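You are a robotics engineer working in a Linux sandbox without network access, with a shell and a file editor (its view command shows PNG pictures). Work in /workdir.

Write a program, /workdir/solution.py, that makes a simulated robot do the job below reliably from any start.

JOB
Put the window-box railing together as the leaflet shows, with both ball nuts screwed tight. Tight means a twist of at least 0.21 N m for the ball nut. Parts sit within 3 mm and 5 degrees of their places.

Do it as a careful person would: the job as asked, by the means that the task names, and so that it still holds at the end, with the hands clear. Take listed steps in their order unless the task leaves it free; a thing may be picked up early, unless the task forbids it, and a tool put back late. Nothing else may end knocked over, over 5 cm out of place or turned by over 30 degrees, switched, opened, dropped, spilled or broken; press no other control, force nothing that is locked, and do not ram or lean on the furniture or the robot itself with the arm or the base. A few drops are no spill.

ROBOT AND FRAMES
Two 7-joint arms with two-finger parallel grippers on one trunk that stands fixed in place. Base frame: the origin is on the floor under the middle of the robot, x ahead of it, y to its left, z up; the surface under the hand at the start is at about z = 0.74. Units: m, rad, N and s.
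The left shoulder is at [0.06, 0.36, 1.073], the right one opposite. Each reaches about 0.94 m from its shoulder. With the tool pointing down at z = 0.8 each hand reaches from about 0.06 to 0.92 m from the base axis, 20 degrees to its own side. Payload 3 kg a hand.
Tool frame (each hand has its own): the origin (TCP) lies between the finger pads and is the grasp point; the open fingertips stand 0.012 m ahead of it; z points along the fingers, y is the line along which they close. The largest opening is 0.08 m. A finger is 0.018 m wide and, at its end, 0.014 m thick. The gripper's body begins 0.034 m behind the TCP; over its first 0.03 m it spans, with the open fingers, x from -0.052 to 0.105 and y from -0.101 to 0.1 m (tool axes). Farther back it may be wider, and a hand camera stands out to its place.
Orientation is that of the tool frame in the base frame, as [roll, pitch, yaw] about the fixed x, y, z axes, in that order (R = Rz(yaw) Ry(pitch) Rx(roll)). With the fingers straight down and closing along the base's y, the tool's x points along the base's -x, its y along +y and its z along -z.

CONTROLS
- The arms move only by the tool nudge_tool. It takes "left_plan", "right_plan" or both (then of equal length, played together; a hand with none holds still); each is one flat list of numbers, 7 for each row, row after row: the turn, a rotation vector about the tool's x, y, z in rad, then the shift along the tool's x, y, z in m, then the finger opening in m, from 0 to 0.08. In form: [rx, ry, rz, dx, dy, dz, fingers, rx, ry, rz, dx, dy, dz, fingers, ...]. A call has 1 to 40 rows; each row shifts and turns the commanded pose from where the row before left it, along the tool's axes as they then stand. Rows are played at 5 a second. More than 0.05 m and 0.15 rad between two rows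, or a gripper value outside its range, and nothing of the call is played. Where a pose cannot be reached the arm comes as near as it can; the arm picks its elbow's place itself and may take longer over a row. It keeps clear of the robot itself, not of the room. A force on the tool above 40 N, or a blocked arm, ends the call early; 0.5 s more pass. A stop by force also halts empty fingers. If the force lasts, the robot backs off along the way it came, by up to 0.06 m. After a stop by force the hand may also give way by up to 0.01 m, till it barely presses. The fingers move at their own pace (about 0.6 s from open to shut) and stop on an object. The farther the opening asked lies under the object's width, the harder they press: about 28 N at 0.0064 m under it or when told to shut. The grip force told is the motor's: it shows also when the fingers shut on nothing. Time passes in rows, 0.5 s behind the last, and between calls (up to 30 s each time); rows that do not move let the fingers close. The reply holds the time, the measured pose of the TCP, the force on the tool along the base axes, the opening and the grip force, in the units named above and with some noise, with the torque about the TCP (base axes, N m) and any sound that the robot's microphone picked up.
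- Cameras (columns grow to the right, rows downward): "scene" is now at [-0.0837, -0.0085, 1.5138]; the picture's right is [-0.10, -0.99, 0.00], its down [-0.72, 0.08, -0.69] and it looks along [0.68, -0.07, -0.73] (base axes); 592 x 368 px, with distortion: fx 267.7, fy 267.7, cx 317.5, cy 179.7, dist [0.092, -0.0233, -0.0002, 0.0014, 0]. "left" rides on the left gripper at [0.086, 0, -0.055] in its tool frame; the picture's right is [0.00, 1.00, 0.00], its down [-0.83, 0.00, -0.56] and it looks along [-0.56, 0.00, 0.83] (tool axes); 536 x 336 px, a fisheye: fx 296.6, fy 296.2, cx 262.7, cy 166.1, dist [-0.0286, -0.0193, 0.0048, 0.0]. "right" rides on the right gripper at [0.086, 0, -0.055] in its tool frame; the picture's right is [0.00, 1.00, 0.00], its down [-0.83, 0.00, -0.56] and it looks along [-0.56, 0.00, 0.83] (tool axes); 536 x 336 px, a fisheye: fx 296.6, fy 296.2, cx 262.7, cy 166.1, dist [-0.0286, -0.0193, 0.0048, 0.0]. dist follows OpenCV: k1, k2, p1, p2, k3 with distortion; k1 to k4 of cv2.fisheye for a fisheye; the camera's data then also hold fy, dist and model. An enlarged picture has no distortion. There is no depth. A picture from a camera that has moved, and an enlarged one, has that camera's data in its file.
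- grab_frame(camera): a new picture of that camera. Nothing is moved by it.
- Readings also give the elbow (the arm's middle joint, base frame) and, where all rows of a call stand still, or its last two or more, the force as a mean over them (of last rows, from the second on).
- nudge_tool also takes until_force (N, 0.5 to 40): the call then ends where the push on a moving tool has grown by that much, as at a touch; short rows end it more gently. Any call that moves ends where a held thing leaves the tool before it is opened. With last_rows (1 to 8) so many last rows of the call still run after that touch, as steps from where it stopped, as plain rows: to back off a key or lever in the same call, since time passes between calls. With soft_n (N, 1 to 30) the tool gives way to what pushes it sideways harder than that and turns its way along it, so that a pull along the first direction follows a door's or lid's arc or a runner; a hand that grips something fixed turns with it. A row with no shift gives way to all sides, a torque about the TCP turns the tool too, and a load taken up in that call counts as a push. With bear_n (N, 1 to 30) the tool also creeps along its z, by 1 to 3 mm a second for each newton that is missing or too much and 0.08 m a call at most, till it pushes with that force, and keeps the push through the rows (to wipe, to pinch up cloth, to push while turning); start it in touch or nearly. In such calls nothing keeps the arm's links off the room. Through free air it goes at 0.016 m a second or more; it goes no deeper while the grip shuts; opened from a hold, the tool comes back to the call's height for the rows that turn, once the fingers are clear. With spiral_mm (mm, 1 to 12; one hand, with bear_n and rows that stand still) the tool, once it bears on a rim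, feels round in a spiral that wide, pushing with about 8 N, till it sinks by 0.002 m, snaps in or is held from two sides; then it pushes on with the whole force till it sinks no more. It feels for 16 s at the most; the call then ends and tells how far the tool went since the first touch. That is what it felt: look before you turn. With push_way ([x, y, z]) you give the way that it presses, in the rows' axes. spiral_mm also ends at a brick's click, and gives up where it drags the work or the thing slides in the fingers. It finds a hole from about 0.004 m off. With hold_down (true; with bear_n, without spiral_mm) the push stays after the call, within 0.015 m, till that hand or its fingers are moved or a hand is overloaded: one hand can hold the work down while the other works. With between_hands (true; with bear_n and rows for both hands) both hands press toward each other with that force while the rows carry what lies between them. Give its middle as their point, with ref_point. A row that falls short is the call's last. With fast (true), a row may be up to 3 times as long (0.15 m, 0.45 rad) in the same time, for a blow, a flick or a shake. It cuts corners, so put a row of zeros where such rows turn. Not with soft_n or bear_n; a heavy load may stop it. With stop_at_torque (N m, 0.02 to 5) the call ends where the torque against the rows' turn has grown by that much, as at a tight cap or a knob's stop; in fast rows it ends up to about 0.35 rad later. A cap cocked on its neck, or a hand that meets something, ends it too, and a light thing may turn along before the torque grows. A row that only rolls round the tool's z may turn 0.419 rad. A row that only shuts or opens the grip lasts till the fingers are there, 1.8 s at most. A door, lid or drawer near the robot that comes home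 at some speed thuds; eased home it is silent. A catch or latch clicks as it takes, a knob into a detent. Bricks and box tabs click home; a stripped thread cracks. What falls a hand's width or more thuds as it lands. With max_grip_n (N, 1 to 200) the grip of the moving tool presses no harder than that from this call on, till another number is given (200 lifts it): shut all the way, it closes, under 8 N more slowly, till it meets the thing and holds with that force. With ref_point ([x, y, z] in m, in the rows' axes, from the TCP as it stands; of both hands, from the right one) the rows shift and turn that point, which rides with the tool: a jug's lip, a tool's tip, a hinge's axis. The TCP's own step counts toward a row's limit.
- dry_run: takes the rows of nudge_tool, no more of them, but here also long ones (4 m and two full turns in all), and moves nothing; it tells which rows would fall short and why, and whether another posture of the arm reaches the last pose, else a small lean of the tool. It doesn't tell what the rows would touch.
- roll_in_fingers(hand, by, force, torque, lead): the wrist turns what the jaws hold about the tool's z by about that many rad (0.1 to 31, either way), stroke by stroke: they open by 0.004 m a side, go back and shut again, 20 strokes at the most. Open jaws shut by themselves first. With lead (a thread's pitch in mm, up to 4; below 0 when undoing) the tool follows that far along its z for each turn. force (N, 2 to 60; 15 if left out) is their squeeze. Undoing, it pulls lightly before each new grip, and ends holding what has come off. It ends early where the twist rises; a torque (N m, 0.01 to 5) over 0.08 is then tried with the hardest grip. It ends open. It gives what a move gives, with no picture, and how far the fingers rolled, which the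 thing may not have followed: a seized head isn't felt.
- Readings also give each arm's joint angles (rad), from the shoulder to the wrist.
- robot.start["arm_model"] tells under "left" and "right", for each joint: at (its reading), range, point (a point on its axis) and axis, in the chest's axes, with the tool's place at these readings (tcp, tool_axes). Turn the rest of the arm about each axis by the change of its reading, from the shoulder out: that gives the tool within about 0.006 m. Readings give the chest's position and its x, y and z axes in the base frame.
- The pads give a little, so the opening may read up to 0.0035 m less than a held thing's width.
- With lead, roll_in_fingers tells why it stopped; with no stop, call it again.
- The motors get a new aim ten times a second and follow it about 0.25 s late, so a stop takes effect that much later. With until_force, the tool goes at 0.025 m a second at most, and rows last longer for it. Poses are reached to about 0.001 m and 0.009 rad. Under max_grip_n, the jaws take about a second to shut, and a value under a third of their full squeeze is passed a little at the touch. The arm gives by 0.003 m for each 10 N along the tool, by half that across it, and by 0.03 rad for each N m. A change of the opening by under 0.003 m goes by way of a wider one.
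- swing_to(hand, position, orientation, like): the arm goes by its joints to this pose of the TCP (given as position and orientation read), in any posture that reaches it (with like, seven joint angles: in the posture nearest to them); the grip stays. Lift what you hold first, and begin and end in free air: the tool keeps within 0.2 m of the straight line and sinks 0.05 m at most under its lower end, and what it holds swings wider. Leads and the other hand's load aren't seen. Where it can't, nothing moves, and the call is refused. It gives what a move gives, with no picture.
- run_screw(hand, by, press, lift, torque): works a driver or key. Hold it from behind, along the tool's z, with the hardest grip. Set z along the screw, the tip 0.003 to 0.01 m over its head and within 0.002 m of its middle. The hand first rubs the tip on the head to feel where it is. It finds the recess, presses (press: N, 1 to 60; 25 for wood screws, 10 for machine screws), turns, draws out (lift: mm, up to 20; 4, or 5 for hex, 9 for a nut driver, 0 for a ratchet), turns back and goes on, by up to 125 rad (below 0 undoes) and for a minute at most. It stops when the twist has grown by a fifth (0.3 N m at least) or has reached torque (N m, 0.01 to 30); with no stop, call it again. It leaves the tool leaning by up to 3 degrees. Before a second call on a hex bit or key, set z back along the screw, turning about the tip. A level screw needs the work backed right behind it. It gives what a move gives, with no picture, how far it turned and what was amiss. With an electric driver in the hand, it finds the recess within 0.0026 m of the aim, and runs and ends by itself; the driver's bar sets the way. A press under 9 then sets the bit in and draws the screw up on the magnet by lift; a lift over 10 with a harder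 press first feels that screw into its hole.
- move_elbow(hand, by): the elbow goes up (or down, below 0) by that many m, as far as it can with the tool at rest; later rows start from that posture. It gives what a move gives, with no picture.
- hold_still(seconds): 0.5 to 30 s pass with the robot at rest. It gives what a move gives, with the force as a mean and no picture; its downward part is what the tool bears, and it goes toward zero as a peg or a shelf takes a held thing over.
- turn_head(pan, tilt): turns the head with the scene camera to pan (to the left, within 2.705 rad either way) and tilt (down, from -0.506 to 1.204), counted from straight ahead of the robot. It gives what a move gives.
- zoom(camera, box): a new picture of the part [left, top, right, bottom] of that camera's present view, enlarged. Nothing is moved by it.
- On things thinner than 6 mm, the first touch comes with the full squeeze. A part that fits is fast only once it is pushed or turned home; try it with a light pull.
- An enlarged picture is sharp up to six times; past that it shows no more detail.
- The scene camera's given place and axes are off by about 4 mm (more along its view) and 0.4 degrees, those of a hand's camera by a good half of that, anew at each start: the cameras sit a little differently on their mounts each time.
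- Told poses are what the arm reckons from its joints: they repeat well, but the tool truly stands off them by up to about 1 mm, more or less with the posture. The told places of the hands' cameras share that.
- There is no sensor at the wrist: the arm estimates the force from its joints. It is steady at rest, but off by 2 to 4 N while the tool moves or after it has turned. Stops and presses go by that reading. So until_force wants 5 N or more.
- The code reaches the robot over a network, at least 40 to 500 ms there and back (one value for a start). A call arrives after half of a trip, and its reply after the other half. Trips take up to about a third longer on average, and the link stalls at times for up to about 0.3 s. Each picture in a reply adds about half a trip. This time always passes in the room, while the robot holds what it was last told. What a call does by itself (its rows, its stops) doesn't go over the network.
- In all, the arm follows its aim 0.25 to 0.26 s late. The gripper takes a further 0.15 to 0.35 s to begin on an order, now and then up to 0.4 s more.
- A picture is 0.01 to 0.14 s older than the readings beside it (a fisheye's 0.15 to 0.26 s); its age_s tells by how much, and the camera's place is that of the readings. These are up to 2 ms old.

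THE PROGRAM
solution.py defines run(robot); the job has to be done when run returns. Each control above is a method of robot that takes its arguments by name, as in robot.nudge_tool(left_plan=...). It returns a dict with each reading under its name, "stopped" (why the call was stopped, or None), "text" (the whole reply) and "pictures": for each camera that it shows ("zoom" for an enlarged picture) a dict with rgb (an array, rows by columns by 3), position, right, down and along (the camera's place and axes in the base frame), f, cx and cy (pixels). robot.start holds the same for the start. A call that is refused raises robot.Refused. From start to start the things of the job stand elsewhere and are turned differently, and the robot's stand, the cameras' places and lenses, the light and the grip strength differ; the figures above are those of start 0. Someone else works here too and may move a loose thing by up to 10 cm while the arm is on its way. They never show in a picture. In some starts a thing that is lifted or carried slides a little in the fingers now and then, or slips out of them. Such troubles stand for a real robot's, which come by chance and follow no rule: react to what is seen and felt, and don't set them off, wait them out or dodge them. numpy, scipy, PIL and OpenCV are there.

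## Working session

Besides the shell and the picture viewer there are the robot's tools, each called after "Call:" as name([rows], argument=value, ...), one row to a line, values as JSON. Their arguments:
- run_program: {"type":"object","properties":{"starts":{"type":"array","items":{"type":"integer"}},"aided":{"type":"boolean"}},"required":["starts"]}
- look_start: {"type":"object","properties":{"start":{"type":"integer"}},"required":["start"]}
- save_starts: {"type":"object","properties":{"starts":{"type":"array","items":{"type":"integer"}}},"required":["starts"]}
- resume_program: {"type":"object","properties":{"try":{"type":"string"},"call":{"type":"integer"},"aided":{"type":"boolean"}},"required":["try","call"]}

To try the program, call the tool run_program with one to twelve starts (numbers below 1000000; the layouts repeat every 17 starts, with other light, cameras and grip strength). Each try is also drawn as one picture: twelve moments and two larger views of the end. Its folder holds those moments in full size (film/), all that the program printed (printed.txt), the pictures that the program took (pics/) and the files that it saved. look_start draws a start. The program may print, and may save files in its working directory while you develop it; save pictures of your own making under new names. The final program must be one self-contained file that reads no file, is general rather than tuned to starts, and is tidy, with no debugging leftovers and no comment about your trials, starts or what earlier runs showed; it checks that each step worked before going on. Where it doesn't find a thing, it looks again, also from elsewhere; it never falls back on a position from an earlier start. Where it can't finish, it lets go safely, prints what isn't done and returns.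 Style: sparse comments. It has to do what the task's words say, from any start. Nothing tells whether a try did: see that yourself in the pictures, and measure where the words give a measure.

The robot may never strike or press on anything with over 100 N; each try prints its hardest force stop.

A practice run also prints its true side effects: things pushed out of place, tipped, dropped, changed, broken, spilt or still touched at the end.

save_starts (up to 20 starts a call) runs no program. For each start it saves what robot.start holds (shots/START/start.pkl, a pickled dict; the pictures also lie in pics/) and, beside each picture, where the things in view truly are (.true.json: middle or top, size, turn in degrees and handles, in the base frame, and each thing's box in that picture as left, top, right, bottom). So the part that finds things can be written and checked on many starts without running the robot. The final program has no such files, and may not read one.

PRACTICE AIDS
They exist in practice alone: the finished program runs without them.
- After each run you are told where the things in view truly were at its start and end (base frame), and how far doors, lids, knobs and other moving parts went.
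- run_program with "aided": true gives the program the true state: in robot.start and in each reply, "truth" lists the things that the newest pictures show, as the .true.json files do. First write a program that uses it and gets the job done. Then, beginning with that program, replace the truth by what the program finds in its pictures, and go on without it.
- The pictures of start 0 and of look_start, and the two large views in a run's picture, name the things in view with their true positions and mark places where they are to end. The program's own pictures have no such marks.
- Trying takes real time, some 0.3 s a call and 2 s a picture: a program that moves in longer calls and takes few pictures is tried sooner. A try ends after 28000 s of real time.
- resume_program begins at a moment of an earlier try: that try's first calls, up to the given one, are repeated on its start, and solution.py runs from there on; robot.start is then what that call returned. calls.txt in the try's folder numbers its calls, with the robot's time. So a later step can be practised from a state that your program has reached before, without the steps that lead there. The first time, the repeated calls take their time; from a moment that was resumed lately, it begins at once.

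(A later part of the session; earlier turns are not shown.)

```bash
cd /workdir && ls && wc -l src/*.py && cat mk.py && cat dbg.py
```

```text
ba0.py
cal_left.npy
cal_right.npy
dbg.py
dims.py
drops.py
ed.py
exp1.py
exp2.py
exp3.py
exp4.py
exp5.py
exp6.py
exp7.py
exp8.py
lg.py
lib0.py
mk.py
mont.py
mz.py
off.py
off2.py
pics
runs
shots
solution.py
src
src_v1
src_v2
start0
t1.py
t10.py
t11.py
t12.py
t13.py
t14.py
t15.py
t16.py
t17.py
t18.py
t2.py
t3.py
t4.py
t5.py
t6.py
t7.py
t8.py
t9.py
tri.py
  136 src/a_geom.py
   89 src/b_parts.py
  333 src/c_view.py
  183 src/d_arm.py
  269 src/e_plan.py
  589 src/f_job.py
 1599 total
import sys, glob, base64
s = ''.join(open(f).read() for f in sorted(glob.glob('/workdir/src/*.py')))
if 'final' not in sys.argv:
    s += open('/workdir/dbg.py').read()
    for a in sys.argv[1:]:
        s += f"\nRESUME = {base64.b64encode(open(a, 'rb').read())!r}\n" if a.endswith('.state') else open(a).read()
open('/workdir/solution.py', 'w').write(s); compile(s, 'solution.py', 'exec')

# ======== development only
import pickle as _pk, time as _tm, base64 as _b64, traceback as _tb, zlib as _zl
np.set_printoptions(suppress=True, linewidth=200)
_log = open('log.txt', 'w'); _S = dict(n=0, calls=0, t=0, views=[], truth=None)
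def LOG(*a): print(*a, file=_log, flush=True)
def _p(T): return np.round(np.r_[T[:3, 3] * 1000, rotvec(T) * 1000], 1).tolist()
class _Robot:
    def __init__(s, r): s._r = r; s.start = r.start; s.Refused = r.Refused
    def __getattr__(s, name):
        f = getattr(s._r, name)
        def g(**k):
            _S['calls'] += 1
            try: rep = f(**k)
            except s.Refused as e: LOG(f"  #{_S['calls']} {name} REFUSED {e}"); raise
            if rep.get('truth'): _S['truth'] = rep['truth']
            if name in ('zoom', 'hold_still', 'turn_head'): return rep
            h = k.get('hand') or ('left' if 'left_plan' in k else 'right'); _S['t'] = rep['time_s']
            skip = ('time_s', 'left_', 'right_', 'chest', 'head pan', 'left joints', 'right joints')
            extra = [l for l in rep['text'].split('\n') if not l.startswith(skip)]
            rows = len(k.get(h + '_plan', [])) // 7; opts = {a: b for a, b in k.items() if not a.endswith('_plan') and a not in ('hand', 'position', 'orientation', 'like')}
            LOG(f"  #{_S['calls']} {rep['time_s']} {name[:5]} {h[0]} {rows or ''} {opts or ''} p{rep[h + '_position']} w{rep[h + '_width']} F{rep[h + '_wrist_force']} M{rep[h + '_wrist_torque']} q{np.round(rep[h + '_joint angles'], 1)[2:].tolist()}", extra or '')
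            if rep['stopped']: LOG('     STOPPED', rep['stopped'])
            return rep
        return g
def _flush():
    for v in _S['views']:
        if v.dirty:
            im = (255 * (v.rgb / 255.) ** 0.7).astype(np.uint8)
            for uv in v.drawn:
                for u in uv: cv2.circle(im, tuple((u * 16).astype(int).tolist()), 10, (255, 0, 0), -1, cv2.LINE_AA, 4)
            cv2.imwrite(v.name + '.jpg', im[..., ::-1]); v.dirty = False
    _S['views'] = _S['views'][-30:]
_look = Arm.look
def _dbg_look(self, points, margin=0.01):
    _flush(); v = _look(self, points, margin); _S['n'] += 1
    if _S['truth']:
        c = np.mean(np.atleast_2d(points), axis=0); tt = _S['truth']; tt = tt['things'] if isinstance(tt, dict) else tt
        if 'survey' not in __import__('sys')._getframe(1).f_code.co_name: LOG('     truth', [(t['name'], t['centre'], t['yaw'], t['tilt']) for t in tt if norm((np.array(t['centre']) - c)[:2]) < 0.03 and (t['name'] != 'picket' or len(tt) < 4 or 1)])
    import sys; v.name = f"v{_S['n']:03d}_{sys._getframe(1).f_code.co_name}"; v.drawn = []; v.dirty = True; _S['views'].append(v)
    _pk.dump(dict(png=cv2.imencode('.png', v.rgb)[1], f=v.f, cx=v.centre[0] + 0.5, cy=v.centre[1] + 0.5, position=v.told[:3, 3], right=v.told[:3, 0], down=v.told[:3, 1], along=v.told[:3, 2],
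                  tool=v.tool, pose=self.pose, mount=self.mount, width=self.width, hand=self.name, q=self.joints, grip=self.grip, held=self.held and self.held.kind,
                  things=[(t.kind, t.pose) for t in _S['job'].things()], truth=_S['truth']), open(v.name + '.pkl', 'wb'))
    return v
Arm.look = _dbg_look
_refine = refine
def refine(views, shape, T, spread, reach=0.002, axes=np.eye(4)):
    U, s = _refine(views, shape, T, spread, reach, axes)
    import sys; who = sys._getframe(1).f_code.co_name; who = who if who[0] != '<' else sys._getframe(2).f_code.co_name
    if len(views) <= 2 and all(hasattr(v, 'name') and 'survey' not in v.name for v in views):
        kind = [k for k in SHAPES if SHAPES[k] is shape][0]
        for v in views: v.drawn.append(v.lines(shape, U, 5 / v.scale(apply(U, shape.corners)))[1]); v.dirty = True
        LOG(f'     fit {views[0].name} {who} {kind} d{_p(inv(axes) @ inv(T) @ U @ axes)} s {s:.2f}' + (f' like {likeness(views, Thing(kind, U)):.2f}' if kind in KIT else ''))
    return U, s
def _th(t): return f'{t.kind} {np.round(t.middle, 4)} yaw {np.degrees(yaw_of(t.pose)):.0f} tilt {np.degrees(t.tilt):.0f}'
def _trace(name):
    f = getattr(Job, name)
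    def g(self, *a, **k):
        if name == 'advance': _state(self)
        def mv(x):
            T = x.source @ x.grasp; U = None if x.goal is None else x.goal @ x.grasp
            return f'{_th(x.part)} {x.arm.name} cost {x.cost:.2f} open {x.opening:.3f} hand yaw {np.degrees(yaw_of(T)):.0f} z {T[:3, 2].round(2)}' + ('' if U is None else f' > yaw {np.degrees(yaw_of(U)):.0f} z {U[:3, 2].round(2)} at {np.round(x.goal[:3, 3], 3)}')
        d = [mv(x) if isinstance(x, Move) else _th(x) if isinstance(x, Thing) else x for x in a if isinstance(x, (Move, str, float, Thing))] if name not in ('insert', 'hang', 'set_down', 'put_back') else ''
        LOG(name, *d); t = _tm.process_time(); before = list(self.loose)
        if name in ('carry', 'hang') and a[0].part.fallen: _N.append(f"{name}:{a[0].part.kind}(fallen);")
        try: r = f(self, *a, **k)
        except Trouble as e:
            if name in ('advance', 'survey'):
                LOG('TROUBLE', e); _N.append(f"#{_S['calls']}:{e};"); _T.append(str(e))
                if len(_T) >= 4 and len(set(_T[-4:])) == 1 and 'slipped' not in _T[-1]: raise SystemError('repeats')
            raise
        if name == 'inspect': LOG('   ->', round(r[0], 2), _th(r[1]), r[1].pose[:3, 2].round(2))
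        if name == 'seated': LOG('   ->', r and _th(r))
        if name == 'find_base_again': LOG('  ', _th(self.base))
        if name == 'survey': LOG('  mounts', [_p(a.mount) for a in self.arms])
        if name in ('survey', 'look_round'):
            LOG('  missing', self.missing())
            for th in self.things() if name == 'survey' else [t for t in self.loose if t not in before]: LOG('  ', _th(th))
        return r
    setattr(Job, name, g)
_N = []; _T = []
for _n in ('survey', 'look_round', 'take', 'insert', 'seated', 'set_down', 'advance', 'carry', 'put_back', 'hang', 'inspect', 'screw', 'lower', 'recover', 'find_base_again'): _trace(_n)
def _state(job):
    arms = [{k: v for k, v in a.__dict__.items() if k not in ('robot', 'held')} for a in job.arms]
    for a in arms: a['lens'] = {k: (np.zeros(v.shape, np.uint8) if k == 'rgb' else v) for k, v in a['lens'].items()}
    th = lambda t: t and (t.kind, t.pose)
    rest = {k: v for k, v in job.__dict__.items() if k not in ('robot', 'arms', 'base', 'rack', 'leaflet', 'loose', 'fitted', 'bare', 'survey')}
    st = dict(arms=arms, base=th(job.base), rack=th(job.rack), leaflet=th(job.leaflet), loose=[th(t) for t in job.loose], fitted={k: th(t) for k, t in job.fitted.items()}, bare=job.bare > 0.5, calls=_S['calls'], n=_S['n'], rest=rest)
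    open(f"s{_S['calls']:04d}.state", 'wb').write(_zl.compress(_pk.dumps(st))); LOG(f"STATE {_S['calls']}")
def _restore(robot, blob):
    st = _pk.loads(_zl.decompress(blob)); job = Job.__new__(Job); job.robot = robot; job.arms = []; job.grasps, job.doubts, job.table = [], [], np.ones(CELLS, bool); job.__dict__.update(st['rest'])
    for d in st['arms']:
        a = Arm.__new__(Arm); a.__dict__.update(d); a.robot = robot; a.held = a.origin = None; job.arms.append(a)
    th = lambda t: t and Thing(*t)
    job.base, job.rack, job.leaflet = th(st['base']), th(st['rack']), th(st['leaflet']); job.loose = [th(t) for t in st['loose']]
    job.fitted = {k: th(t) for k, t in st['fitted'].items()}; job.bare = st['bare'] * 1.0; _S['calls'], _S['n'] = st['calls'], st['n']
    job.survey = lambda: None
    return job
_init = Job.__init__
def _dbg_init(self, robot):
    if RESUME: self.__dict__.update(_restore(robot, _b64.b64decode(RESUME)).__dict__)
    else: _init(self, robot)
    _S['job'] = self
Job.__init__ = _dbg_init
_run = run
RESUME = None
def run(robot):
    t = _tm.time()
    try: _run(_Robot(robot))
    except Exception: LOG(_tb.format_exc()); print(_tb.format_exc()[-160:])
    _flush(); print(*_N, f"calls {_S['calls']} pictures {_S['n']} sim {_S['t']} real {_tm.time() - t:.0f} cpu {_tm.process_time():.0f}")
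```

```bash
cd /workdir && cat src/f_job.py | head -520
```

```text
# ---------------------------------------------------------------- the job

SURVEY = {'right': [(-0.1, -0.22), (-0.1, -0.46), (0.11, -0.46), (0.13, -0.2), (0.15, -0.03)],
          'left': [(-0.1, 0.05), (-0.1, 0.42), (0.11, 0.36), (0.15, 0.08)]}
TWIST = 0.27
PATIENCE = 25


class Job:
    def __init__(self, robot):
        self.robot = robot
        self.arms = [Arm(robot, 'right'), Arm(robot, 'left')]
        self.base = self.rack = self.leaflet = self.table = self.bare = None
        self.loose, self.fitted, self.grasps, self.doubts = [], {}, [], []

    # ---- what is where

    def things(self, but=()):
        everything = [self.base, self.rack, self.leaflet, *self.loose, *self.fitted.values()]
        return [thing for thing in everything if thing is not None and thing not in but]

    def obstacles(self, part=None):
        return cloud(self.things([part]))

    def place(self, kind, y, level='seat'):
        return self.base.pose @ frame((0, y, getattr(KIT[kind], level)))

    def missing(self):
        have = [thing.kind for thing in self.things()]
        return {kind: len(KIT[kind].places) - have.count(kind) for kind in KIT if len(KIT[kind].places) > have.count(kind)}

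    def is_new(self, thing):
        core = thing.shape.bounds.mean(1) + 0.7 * (thing.shape.bounds - thing.shape.bounds.mean(1))
        return thing.kind in self.missing() and box_gap(apply(inv(thing.pose), self.obstacles()), core) > 0

    def prepare(self, views, but=()):
        prepare(views, table_grid(self.base.pose[:2, 3] if self.base else (0.62, 0), (0.21, 0.5)), self.things(but))
        return views

    def scene_views(self, pan, tilt):
        self.robot.turn_head(pan=pan, tilt=tilt)
        self.robot.hold_still(seconds=0.5)
        lens = self.robot.start['pictures']['scene']
        boxes = [np.array([left, -0.4, left + 0.9, 0.4]) * lens['f'] + [lens['cx'], lens['cy']] * 2 for left in (-0.7, -0.2)]
        return self.prepare([View(self.robot.zoom(camera='scene', box=[int(v) for v in box])['pictures']['zoom'])
                             for box in boxes])

    def find_work(self):
        """Finds the base and the leaflet with the head's camera."""
        for pan, tilt in ((0, 0.72), (-0.2, 0.62), (0.2, 0.85), (0.45, 0.7), (-0.45, 0.75)):
            views = self.scene_views(pan, tilt)
            if self.base is None:
                self.base = next((base for score, base in find(views, 'base', 3) if score > 0.5), None)
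            pose, support = max((find_leaflet(view) for view in views), key=lambda found: found[1])
            if self.leaflet is None and support > 0.35:
                self.leaflet = Thing('leaflet', pose)
            if self.base and self.leaflet:
                return
        if self.base is None:
            raise Trouble('the base is not in sight')

    def survey_view(self, arm, spot, distance=0.45):
        for lean in (-0.3, -0.15, 0, 0.15, 0.3):
            T = arm.eye_pose((*spot[:2], TABLE), distance, 0, lean)
            T = shifted(T, Z * max(0, 1.07 - T[2, 3]))
            if arm.solve(T) is not None:
                arm.opening = OPEN
                self.travel(arm, T)
                return [arm.look((*spot[:2], TABLE), 0.2)]
        return []

    def get_bearings(self, arm):
        """Looks over the arm's side of the table, and at the base from all round to calibrate the hand's camera."""
        views = sum((self.survey_view(arm, apply(self.base.pose, (*spot, 0))) for spot in SURVEY[arm.name]), [])
        base, _ = settle([v for v in views if v.shows(self.base) > 0.3], self.base, 0.021, 0.003, (-0.02, 0, 0.02))
        y, close = arm.side * POSTS[1], []
        post = [(0, y, STUD_TOP), (0, y, 0.02), (0, 0.65 * y, TUBE_TOP)]
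        for yaw, lean in ((0, 0.35), (1.2, 0), (0, 0), (-1.2, 0), (-2.4, 0)):
            T = hand_pose(apply(base, (0, y, 0.3)), yaw * arm.side, lean)
            if arm.solve(T) is not None:
                self.travel(arm, T)
                close.append(arm.look(apply(base, post), 0.015))
        arm.mount, base, support = calibrate(close + views, base)
        if support < 0.5:
            raise Trouble('the base cannot be measured')
        self.base.pose = base
        return views

    def find_pickets(self, views):
        """Finds the rack and the pickets that stand in it."""
        if 'picket' in self.missing() and not any(part.kind == 'picket' for part in self.loose):
            found = find(self.prepare(views, [self.rack]), 'rack', 2, self.table)
            self.rack = next((rack for score, rack in found if score > 0.3), self.rack)
        for x in SLOTS if self.rack and 'picket' in self.missing() else ():
            picket = Thing('picket', self.rack.pose @ frame((x, 0, SLOT_FLOOR)))
            if all(norm(picket.middle - other.middle) > 0.02 for other in self.loose):
                showing = [v for v in self.prepare(views) if v.shows(picket) > 0.4]
                if showing:
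                    pose = search(showing, picket.shape, [picket.pose], 0.009, 0.0015)
                    picket.pose, support = refine(showing, picket.shape, pose, (0.002, 0.002, 0, 0.01, 0.01, 0))
                    if support > 0.5 and likeness(showing, picket) > 0.2 and 'picket' in self.missing():
                        self.loose.append(picket)

    def survey(self):
        for arm in self.arms:
            self.park(arm)
        self.find_work()
        views = sum((self.get_bearings(arm) for arm in self.arms), [])
        self.table = table_cells(layer(self.prepare(views), 'table', 0), self.base.pose[:2, 3])
        self.find_pickets(views)
        for kinds in (['rail'], ['post collar', 'ball nut', 'picket collar', 'finial']):
            self.prepare(views)
            found = sum((find(views, kind, len(KIT[kind].places) + 3, self.table) for kind in kinds), [])
            for score, thing in sorted(found, key=lambda f: -f[0]):
                if score > 0.45 and self.is_new(thing):
                    self.loose.append(thing)
        self.bare = layer(self.prepare(views), 'table', 0) * self.table
        self.look_round(self.rack.middle if self.rack and 'picket' in self.missing() else self.base.middle)

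    def find_base_again(self):
        """Measures the base anew, in case it has been moved with all that is on it."""
        arm, railing = min(self.arms, key=lambda arm: arm.parked), [self.base, *self.fitted.values()]
        views = sum((self.survey_view(arm, apply(self.base.pose, (-0.03, y, 0)), 0.5) for y in (-0.1, 0.1)), [])
        pose, support = settle(self.prepare(views, [self.base]), self.base, 0.012, 0.003, (-0.02, 0, 0.02))
        if support < 0.5:
            support, base = max([(0, None), *find(self.prepare(views, railing), 'base', 2, self.table)], key=lambda f: f[0])
            pose = base.pose if support > 0.4 else self.base.pose
        change = pose @ frame(rot=Z * np.pi * (abs(yaw_of(inv(self.base.pose) @ pose)) > 2)) @ inv(self.base.pose)
        for thing in railing:
            thing.pose = change @ thing.pose

    def inspect(self, arm, thing, views):
        """Close pictures settle which way a thing lies that the wide ones showed; gives a score and the thing."""
        if thing.kind != 'picket':
            return identify(self.prepare([arm.look(thing.corners, 0.025)]), thing)
        ends = self.prepare([arm.look(apply(thing.pose, Z * z), 0.02) for z in (0, PICKET_LENGTH)])
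        thing.pose, support = point_picket(views, ends, thing)
        return support, thing

    def find_strays(self, arm, views):
        """Adds the missing parts that the last picture shows, whichever way up they lie."""
        self.find_pickets(views)
        self.prepare(views)
        found = [f for kind, count in self.missing().items() for tilt in KIT[kind].rests
                 for f in find(views, kind, count + 2, self.table, tilt)]
        tried = []
        for score, thing in sorted(found, key=lambda f: -f[0]):
            again = any(other.kind == thing.kind and norm(other.middle - thing.middle) < 0.02 for other in tried)
            if score > 0.35 and not again and self.is_new(thing) and views[-1].shows(thing) > 0.6:
                tried.append(thing)
                if thing.kind != 'rail':
                    score, thing = self.inspect(arm, thing, views)
                if score > 0.5 and self.is_new(thing):
                    self.loose.append(thing)

    def look_round(self, near):
        """Looks for missing parts, first where they were seen last, then all over the table."""
        nearest = min(self.arms, key=lambda arm: norm(arm.points[0] - near) + 0.15 * arm.parked)
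        spots = [(arm, apply(self.base.pose, (*spot, 0))) for arm in self.arms for spot in SURVEY[arm.name]]
        spots += [(arm, spot + (0.05, -0.07 * arm.side, 0)) for arm, spot in spots]
        spots.sort(key=lambda s: norm(s[1] - near) + 0.3 * (s[0] is not nearest))
        views = []
        for arm, spot in [(nearest, near + (0, side, 0)) for side in (0, 0.1, -0.1)] + spots:
            for view in self.survey_view(arm, spot, 0.38) if self.missing() else ():
                views = views[-2:] + [view]
                self.find_strays(arm, views)

    # ---- getting about

    def park(self, arm):
        if not arm.parked:
            self.fly(arm, hand_pose((0.3, arm.side * 0.62, 1.15), arm.side * 0.6))
            arm.parked = True

    def travel(self, arm, T):
        for other in self.arms:
            if other is not arm:
                self.park(other)
        arm.parked = False
        self.fly(arm, T)

    def fly(self, arm, T):
        """Goes to T by a free route; where there is none, it first draws back."""
        q = arm.solve(T)
        if q is None:
            raise Trouble('a place is out of reach')
        dots = self.obstacles(arm.held)
        boxes = hand_boxes(max(arm.width, arm.opening), None if arm.held is None else apply(arm.grip, arm.held.shape.dots))
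        while True:
            route = low_route(arm, T, q, boxes, dots, self.table) if arm.held else None
            route = high_route(arm, T, q, boxes, dots) if route is None else route
            if route is not None:
                break
            height = arm.pose[2, 3]
            if height < 1.15:
                arm.go(retreat(arm, boxes, dots))
            if arm.pose[2, 3] < height + 0.02:
                raise Trouble('there is no free way for the arm')
        for step in route:
            if step.ndim == 1:
                arm.swing(step)
            else:
                arm.go(step, 0.025 if arm.held and abs(step[2, 3] - arm.pose[2, 3]) < 0.02 else 0.045)

    # ---- picking

    def aim(self, move):
        """Looks at the part from over it; gives its pose as the grasp sees it."""
        arm, part = move.arm, move.part
        view, = self.prepare([arm.look(part.corners, 0.02)], [part])
        before = part.pose
        if part.kind == 'picket':
            spread = (0.002, 0, 0.002, 0, 0.02, 0) if part.fallen else (0.001, 0.001, 0, 0.01, 0.01, 0.02)
            part.pose, support = refine([view], part.shape, before, spread, 0.004)
        else:
            part.pose, support = settle([view], part, 0.006, 0.001, turns_to_try(part))
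        if support < (0.45 if likeness([view], part) > 0.15 else 0.75):
            raise Trouble(f'a {part.kind} is not where it was', part)
        return part.pose @ inv(before) @ move.source

    def take(self, move):
        arm, part = move.arm, move.part
        self.grasps.append(move.source @ move.grasp)
        self.travel(arm, overlook(move.source @ move.grasp))
        arm.opening = move.opening
        source = self.aim(move)
        T = source @ move.grasp
        arm.home_in(T @ frame(-Z * 0.05), within=0.003)
        for _ in range(3):
            before = norm(arm.pose[:3, 3] - T[:3, 3])
            arm.move(T, step=0.02, until_force=8)
            short = norm(arm.pose[:3, 3] - T[:3, 3])
            if short < 0.001 or short > before - 0.002:
                break
        if short < 0.004:
            arm.set_fingers(0, max_grip_n=5 if move.goal is None else 200)
        width = np.ptp(apply(inv(move.grasp), part.shape.corners)[:, 1])
        if short >= 0.004 or not width - 0.006 < arm.width < move.opening - 0.006:
            arm.set_fingers(move.opening, max_grip_n=200)
            arm.move(overlook(T))
            raise Trouble(f'the grasp missed a {part.kind}', part)
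        arm.held, arm.clasp, arm.origin = part, min(width, arm.width), source
        arm.grip = inv(move.grasp @ frame(apply(inv(T), arm.pose[:3, 3]) * (1, 0, 1)))
        arm.go(shifted(arm.pose, Z * lift_for(move)), step=0.015)

    def measure(self, arm, view, swing=0.16):
        """Finds how the part sits in the fingers, where it may have slid or turned."""
        part, T = arm.held, view.tool @ arm.grip
        self.prepare([view], [part])
        pads, step = frame(Z * KIT[part.kind].hold), min(0.08, 0.004 / part.shape.size)
        starts = [T @ pads @ frame(rot=X * a) @ inv(pads) for a in np.arange(-swing, swing + 1e-3, step)]
        slid = search([view], part.shape, starts, 0.009, 0.0015, T[:3, 1:3].T)
        fits = [refine([view], part.shape, U, (0.0006, 0.001, 0.001, 0.02, 0.004, 0.004), 0.003, pads) for U in (T, slid)]
        part.pose, support = fits[int(fits[1][1] > fits[0][1] + 0.08)]
        if support < 0.3:
            raise Trouble(f'a {part.kind} cannot be made out in the fingers', part, arm.origin[:3, 3])
        arm.grip = inv(view.tool) @ part.pose

    def hang(self, move, y):
        """Grips a picket firmly that has swung upright in the fingers; gives the move that takes it on from there."""
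        arm = move.arm
        arm.set_fingers(0, max_grip_n=200)
        pads = apply(arm.pose @ arm.grip, Z * KIT['picket'].hold)
        arm.grip = inv(arm.pose) @ upright(*pads[:2], yaw_of(move.source), pads[2] - KIT['picket'].hold)
        self.measure(arm, arm.look(apply(arm.pose @ arm.grip, bar(0.06, 0, PICKET_LENGTH))), 0.7)
        grasp, dots = inv(arm.grip), self.obstacles(move.part)
        slots = [T for x in SLOTS for T in variants('picket', self.rack.pose @ frame((x, 0, SLOT_FLOOR)))]
        arm.origin = min(slots, key=lambda T: set_down_cost(move._replace(grasp=grasp), T, dots))
        moves = fittings(arm, 'picket', self.place('picket', y, 'entry'), grasp, dots)
        if not moves:
            raise Trouble('a picket hangs too crooked', move.part, arm.origin[:3, 3])
        return moves[0]._replace(part=move.part)

    # ---- fitting

    def sight(self, arm, y):
        """Measures the part in the hand and, in the same picture, its place; gives the place's pose at the entry."""
        part = arm.held
        entry = self.place(part.kind, y, 'entry')
        target = self.fitted['picket', y] if part.kind in ('picket collar', 'finial') else self.base
        view = arm.look(np.vstack([apply(arm.pose @ arm.grip, part.shape.corners),
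                                   apply(entry, bar(0.02, -0.045 * (part.kind != 'picket'), 0))]), 0.004)
        self.measure(arm, view)
        self.prepare([view], [target])
        if target is self.base:
            point = np.array([0, y, KIT[part.kind].entry])
            pose, support = refine([view], target.shape, target.pose, (0.002, 0.002, 0, 0, 0, 0.002), 0.003, frame(point))
        else:
            point = Z * PICKET_LENGTH
            pose, support = refine([view], target.shape, target.pose, (0.0005, 0.0005, 0, 0.012, 0.012, 0.02), 0.003)
        if support < 0.4:
            raise Trouble(f'the place for a {part.kind} cannot be made out')
        return frame(apply(pose, point), entry[:3, :3])

    def insert(self, move, y):
        """Puts the part on as deep as the hand can from above; gives its pose at the entry."""
        arm, kind, kit = move.arm, move.part.kind, KIT[move.part.kind]
        turn = frame(rot=(inv(self.base.pose) @ move.goal)[:3, :3])
        aside = -0.055 * X * (kind == 'rail')
        beyond = 0.003 * (kit.entry - kit.depth < kit.seat + 0.001)
        for attempt in range(4):
            above = shifted(self.place(kind, y, 'entry'), Z * 0.025 + aside) @ turn @ inv(arm.grip)
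            arm.go(above) if attempt else self.travel(arm, above)
            entry = self.sight(arm, y) @ turn
            foot = arm.grip[:3, 3]
            arm.home_in(shifted(entry, Z * 0.004) @ inv(arm.grip), foot)
            for step, force in ((0.005, 10), (0.002, 14)):
                arm.move(shifted(entry, -Z * (kit.depth + beyond)) @ inv(arm.grip), step=step, until_force=force)
                sunk = entry[2, 3] - apply(arm.pose, foot)[2]
                if sunk > kit.depth - 0.0025:
                    return entry
            arm.go(shifted(arm.pose, Z * (sunk + 0.025)), step=0.01)
        raise Trouble(f'a {kind} does not go on')

    def lower(self, arm):
        """Swings the hand, with a light grip, out from over the bar, and slides the collar down beside it."""
        part, grasp, start = arm.held, inv(arm.grip), arm.pose @ arm.grip
        arm.set_fingers(0, max_grip_n=5)
        arm.follow([shifted(start, -Z * 0.008 * min(t, 1)) @ slanted(grasp, t)
                    for t in (*np.linspace(0.04, 1.04, 26), 1.02, 1)])
        arm.grip = inv(slanted(grasp))
        boxes, dots = hand_boxes(arm.width + 0.011), self.obstacles(part)
        for drop in np.arange(0, MOST_DROP + 0.001, 0.005):
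            T = shifted(start, Z * (TABLE + TUBE_TOP + drop - start[2, 3])) @ slanted(grasp)
            q = arm.solve(T, arm.joints)
            if q is not None and gap(arm, q, boxes, dots) > 0.005:
                break
        arm.move(T, step=0.01, until_force=12, max_grip_n=10)

    def screw(self, arm, entry):
        """Runs the nut down its stud, and tries it with the hardest grip; tells whether it bore TWIST."""
        arm.held, tight = None, False
        T = shifted(entry, -Z * KIT['ball nut'].depth) @ grasp_for('ball nut', 0)
        if norm(rotvec(inv(arm.pose) @ T)) > 0.04:
            arm.set_fingers(0.04)
            arm.home_in(T)
        for i, by in enumerate((16, 16, 8, 5, 5, 5)):
            stopped = arm.call('roll_in_fingers', hand=arm.name, by=by, force=20, torque=TWIST, lead=1.25)['stopped']
            arm.opening = 0.046
            if stopped or i > 1:
                start = frame(T[:3, 3] - Z * 0.006, arm.pose[:3, :3]) @ frame(rot=-Z * 0.6)
                arm.home_in(start)
                arm.set_fingers(0, max_grip_n=200)
                stopped = arm.play([[0, 0, 0.05, 0, 0, 0, 0]] * 8, stop_at_torque=TWIST)['stopped']
                tight, gone = bool(stopped) and rotvec(inv(start) @ arm.pose)[2] < 0.3, arm.width < 0.02
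                arm.set_fingers(0.046)
                if tight or gone:
                    break
        arm.move(arm.pose @ frame(-Z * 0.055))
        return tight

    def let_go(self, arm):
        part = arm.held
        part.pose, arm.held = arm.pose @ arm.grip, None
        arm.set_fingers(arm.width + 0.011, max_grip_n=200)
        arm.move(arm.pose @ frame(-Z * 0.055))

    def seated(self, arm, kind, y):
        """The part, if it shows at its place from where the hand is or from another side."""
        part = Thing(kind, self.place(kind, y))
        spread = (0.0005, 0.0005, 0.002, 0.01, 0.01, 0.02) if kind == 'picket' else (0.001, 0.001, 0.003, 0, 0, 0.05)
        for T in (arm.pose, *(arm.eye_pose(part.middle, 0.33, yaw, 0.1) for yaw in (0.25, -0.25))):
            if T is arm.pose or arm.solve(T) is not None:
                if T is not arm.pose:
                    self.travel(arm, T)
                view, = self.prepare([arm.look(part.corners, 0.01)])
                pose, support = refine([view], part.shape, part.pose, spread, 0.003)
                if support > 0.55 and abs(pose[2, 3] - part.pose[2, 3]) < 0.003:
                    return Thing(kind, pose)
        return None

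    def fit(self, move, y):
        arm, part = move.arm, move.part
        self.take(move)
        try:
            entry = self.insert(self.hang(move, y) if move.goal is None else move, y)
            if part.kind == 'ball nut':
                tight = self.screw(arm, entry)
            else:
                if 'collar' in part.kind:
                    self.lower(arm)
                self.let_go(arm)
        except Trouble as trouble:
            if arm.held or part.kind == 'ball nut' or norm((trouble.near - self.place(part.kind, y)[:3, 3])[:2]) > 0.04:
                raise
            self.free_hands()
        self.loose.remove(part)
        self.fitted[part.kind, y] = Thing(part.kind, self.place(part.kind, y))
        if part.kind == 'ball nut':
            self.find_base_again()
        self.confirm(arm, part.kind, y)
        if part.kind == 'ball nut' and not tight and (part.kind, y) in self.fitted:
            self.doubts.append('a ball nut may not be tight')

    def confirm(self, arm, kind, y):
        """Checks the part just fitted. One that shows neither there nor anywhere else is taken to be on, with a doubt."""
        part = self.fitted.pop((kind, y))
        count = len(self.loose)
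        seen = self.seated(arm, kind, y)
        if seen is None:
            self.look_round(part.middle)
            if any(other.kind == kind for other in self.loose[count:]):
                return
            self.doubts.append(f'a {kind} may not sit right')
        self.fitted[kind, y] = seen or part

    # ---- moving parts to where they can be taken

    def set_down(self, arm, goal):
        self.travel(arm, shifted(goal, Z * 0.05) @ inv(arm.grip))
        arm.home_in(shifted(goal, Z * 0.04) @ inv(arm.grip), arm.grip[:3, 3], 0.001)
        arm.move(shifted(goal, -Z * 0.003) @ inv(arm.grip), step=0.005, until_force=7)
        self.let_go(arm)

    def put_back(self, arm):
        """Sets what the hand holds down where it came from, or else on what is below it."""
        part = arm.held
        try:
            self.set_down(arm, arm.origin)
        except Trouble:
            if arm.held:
                arm.move(shifted(arm.pose, Z * (TABLE - arm.pose[2, 3])), step=0.005, until_force=7)
                self.let_go(arm)
            self.loose.remove(part)

    def free_spots(self, part, dots):
        """Poses on the bare table with room for the part and the fingers, the handiest first."""
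        spots, long = [], part.shape.size > 0.1
        half = np.ptp(apply(resting(part.kind, KIT[part.kind].rests[0]), part.shape.corners), axis=0) / 2
        half = np.full(2, half.max() + 0.01) if part.fallen and not long else half[:2]
        floor = np.mgrid[-half[0] - 0.015:half[0] + 0.015:0.004, -half[1] - 0.015:half[1] + 0.015:0.004, 0:1].reshape(3, -1).T
        box = np.array([[(*-half, 0), (*half, 0.05)]])
        yaws = (0, np.pi / 2, 0.8, -0.8) if long else (0,)
        for x, y, yaw in itertools.product(np.arange(-0.22, 0.2, 0.025), np.arange(-0.5, 0.7, 0.035), yaws):
            T = self.base.pose @ upright(x, y, yaw, 0)
            cells = ((apply(T, floor)[:, :2] - CORNER) / CELL).astype(int)
            if (cells >= 0).all() and (cells < CELLS).all() and self.bare[tuple(cells.T)].mean() > 0.9:
                room = box_gap(apply(inv(T), dots[::3]), box)
                crowd = sum(max(0, 0.12 - norm((other.middle - T[:3, 3])[:2])) for other in self.loose if other is not part)
                if room > 0.025 and norm((T[:3, 3] - part.middle)[:2]) > 0.03:
                    spots.append((np.hypot(x + 0.15, 0.4 * y) + 3 * max(0, 0.05 - room) + 2 * crowd, T))
        return [T for _, T in sorted(spots, key=lambda spot: spot[0])]

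    def easiest(self, moves, dots, *bounds):
        """As easiest, but a grasp that has been tried before counts as harder."""
        def tries(T):
            return sum(norm(T[:3, 3] - old[:3, 3]) < 0.006 and norm(T[:3, :3] - old[:3, :3]) < 0.15 for old in self.grasps[-6:])

        return easiest([move._replace(cost=move.cost + 0.3 * tries(move.source @ move.grasp)) for move in moves], dots, *bounds)

    def relay(self, moves, suits):
        """Makes one of the moves, ending on a free spot at a pose that suits; tells whether there was a way."""
        if not moves:
            return False
        part = moves[0].part
        dots = self.obstacles(part)
        moves = self.easiest(moves, dots, np.inf, 0.3)[:4]
        turns = 2 if part.shape.size > 0.1 else 8 if part.fallen else 4
        for spot in self.free_spots(part, dots)[:40] if moves else ():
            ends = [move._replace(goal=spot @ frame(rot=Z * 2 * np.pi * k / turns) @ move.goal) for move in moves for k in range(turns)]
            for move in by_cost(end._replace(cost=end.cost + set_down_cost(end, end.goal, dots)) for end in ends)[:3]:
                skew = 0 if part.fallen else yaw_of(inv(move.source) @ part.pose)
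                there = Thing(part.kind, move.goal @ frame(rot=Z * skew))
                if move.cost < moves[0].cost + 0.9 and suits(there):
                    self.carry(move, there)
                    return True
        return False

    def carry(self, move, there):
        fallen = move.part.fallen
        self.take(move)
        self.set_down(move.arm, move.goal)
        move.part.pose = there.pose
        if fallen:
            self.loose.remove(move.part)
            self.look_round(there.middle)

    def railing_before(self, kind):
        """The things that stay put, with the railing as it will stand when the kind's turn comes."""
        kinds = list(KIT)[:list(KIT).index(kind)]
        return cloud([thing for thing in self.things() if thing.kind not in KIT]
                     + [Thing(other, self.place(other, y)) for other in kinds for y in KIT[other].places])

    def handy(self, part):
        """Whether the part can be taken easily when its turn comes."""
        moves = [move for move in shifting_moves(self.arms, part) if move.cost < (0.15 if part.kind == 'ball nut' else 0.5)]
        return bool(easiest(moves, self.railing_before(part.kind), 0.8))

    def bring_forward(self, part, suits):
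        """Stands the part up or moves it to a better spot; tells whether there was a way."""
        if part.fallen == (part.kind == 'picket'):
            return self.relay(shifting_moves(self.arms, part), suits)
        if part.kind == 'picket':
            return False
        dots = self.obstacles(part)
        return (self.relay(righting_moves(self.arms, part), lambda there: True)
                or self.relay(shifting_moves(self.arms, part), lambda there: easiest(righting_moves(self.arms, there), dots, 1.5)))

    def make_reachable(self, parts, suits):
        """Moves one of the parts, or else a neighbour that may be in the hand's way."""
        if any(self.bring_forward(part, suits) for part in parts):
            return True
        pairs = [(norm((other.middle - part.middle)[:2]), other, part) for part in parts for other in self.loose
                 if other not in parts and other.kind != 'picket']
        return any(self.bring_forward(other, lambda there: norm(there.middle - part.middle) > 0.14 and self.handy(there))
                   for distance, other, part in sorted(pairs, key=lambda pair: pair[0]) if distance < 0.13)

    def clear_the_way(self):
        """Moves forward one of the parts that the pickets would shut in; tells whether it did."""
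        parts = [part for part in self.loose if part.kind != 'picket' and (part.fallen or not self.handy(part))]
        return self.make_reachable(parts, self.handy)

    # ---- the steps

    def advance(self, kind, y):
        """Makes one move towards having a part of the kind at the place y."""
        parts = [part for part in self.loose if part.kind == kind]
        if not parts:
```

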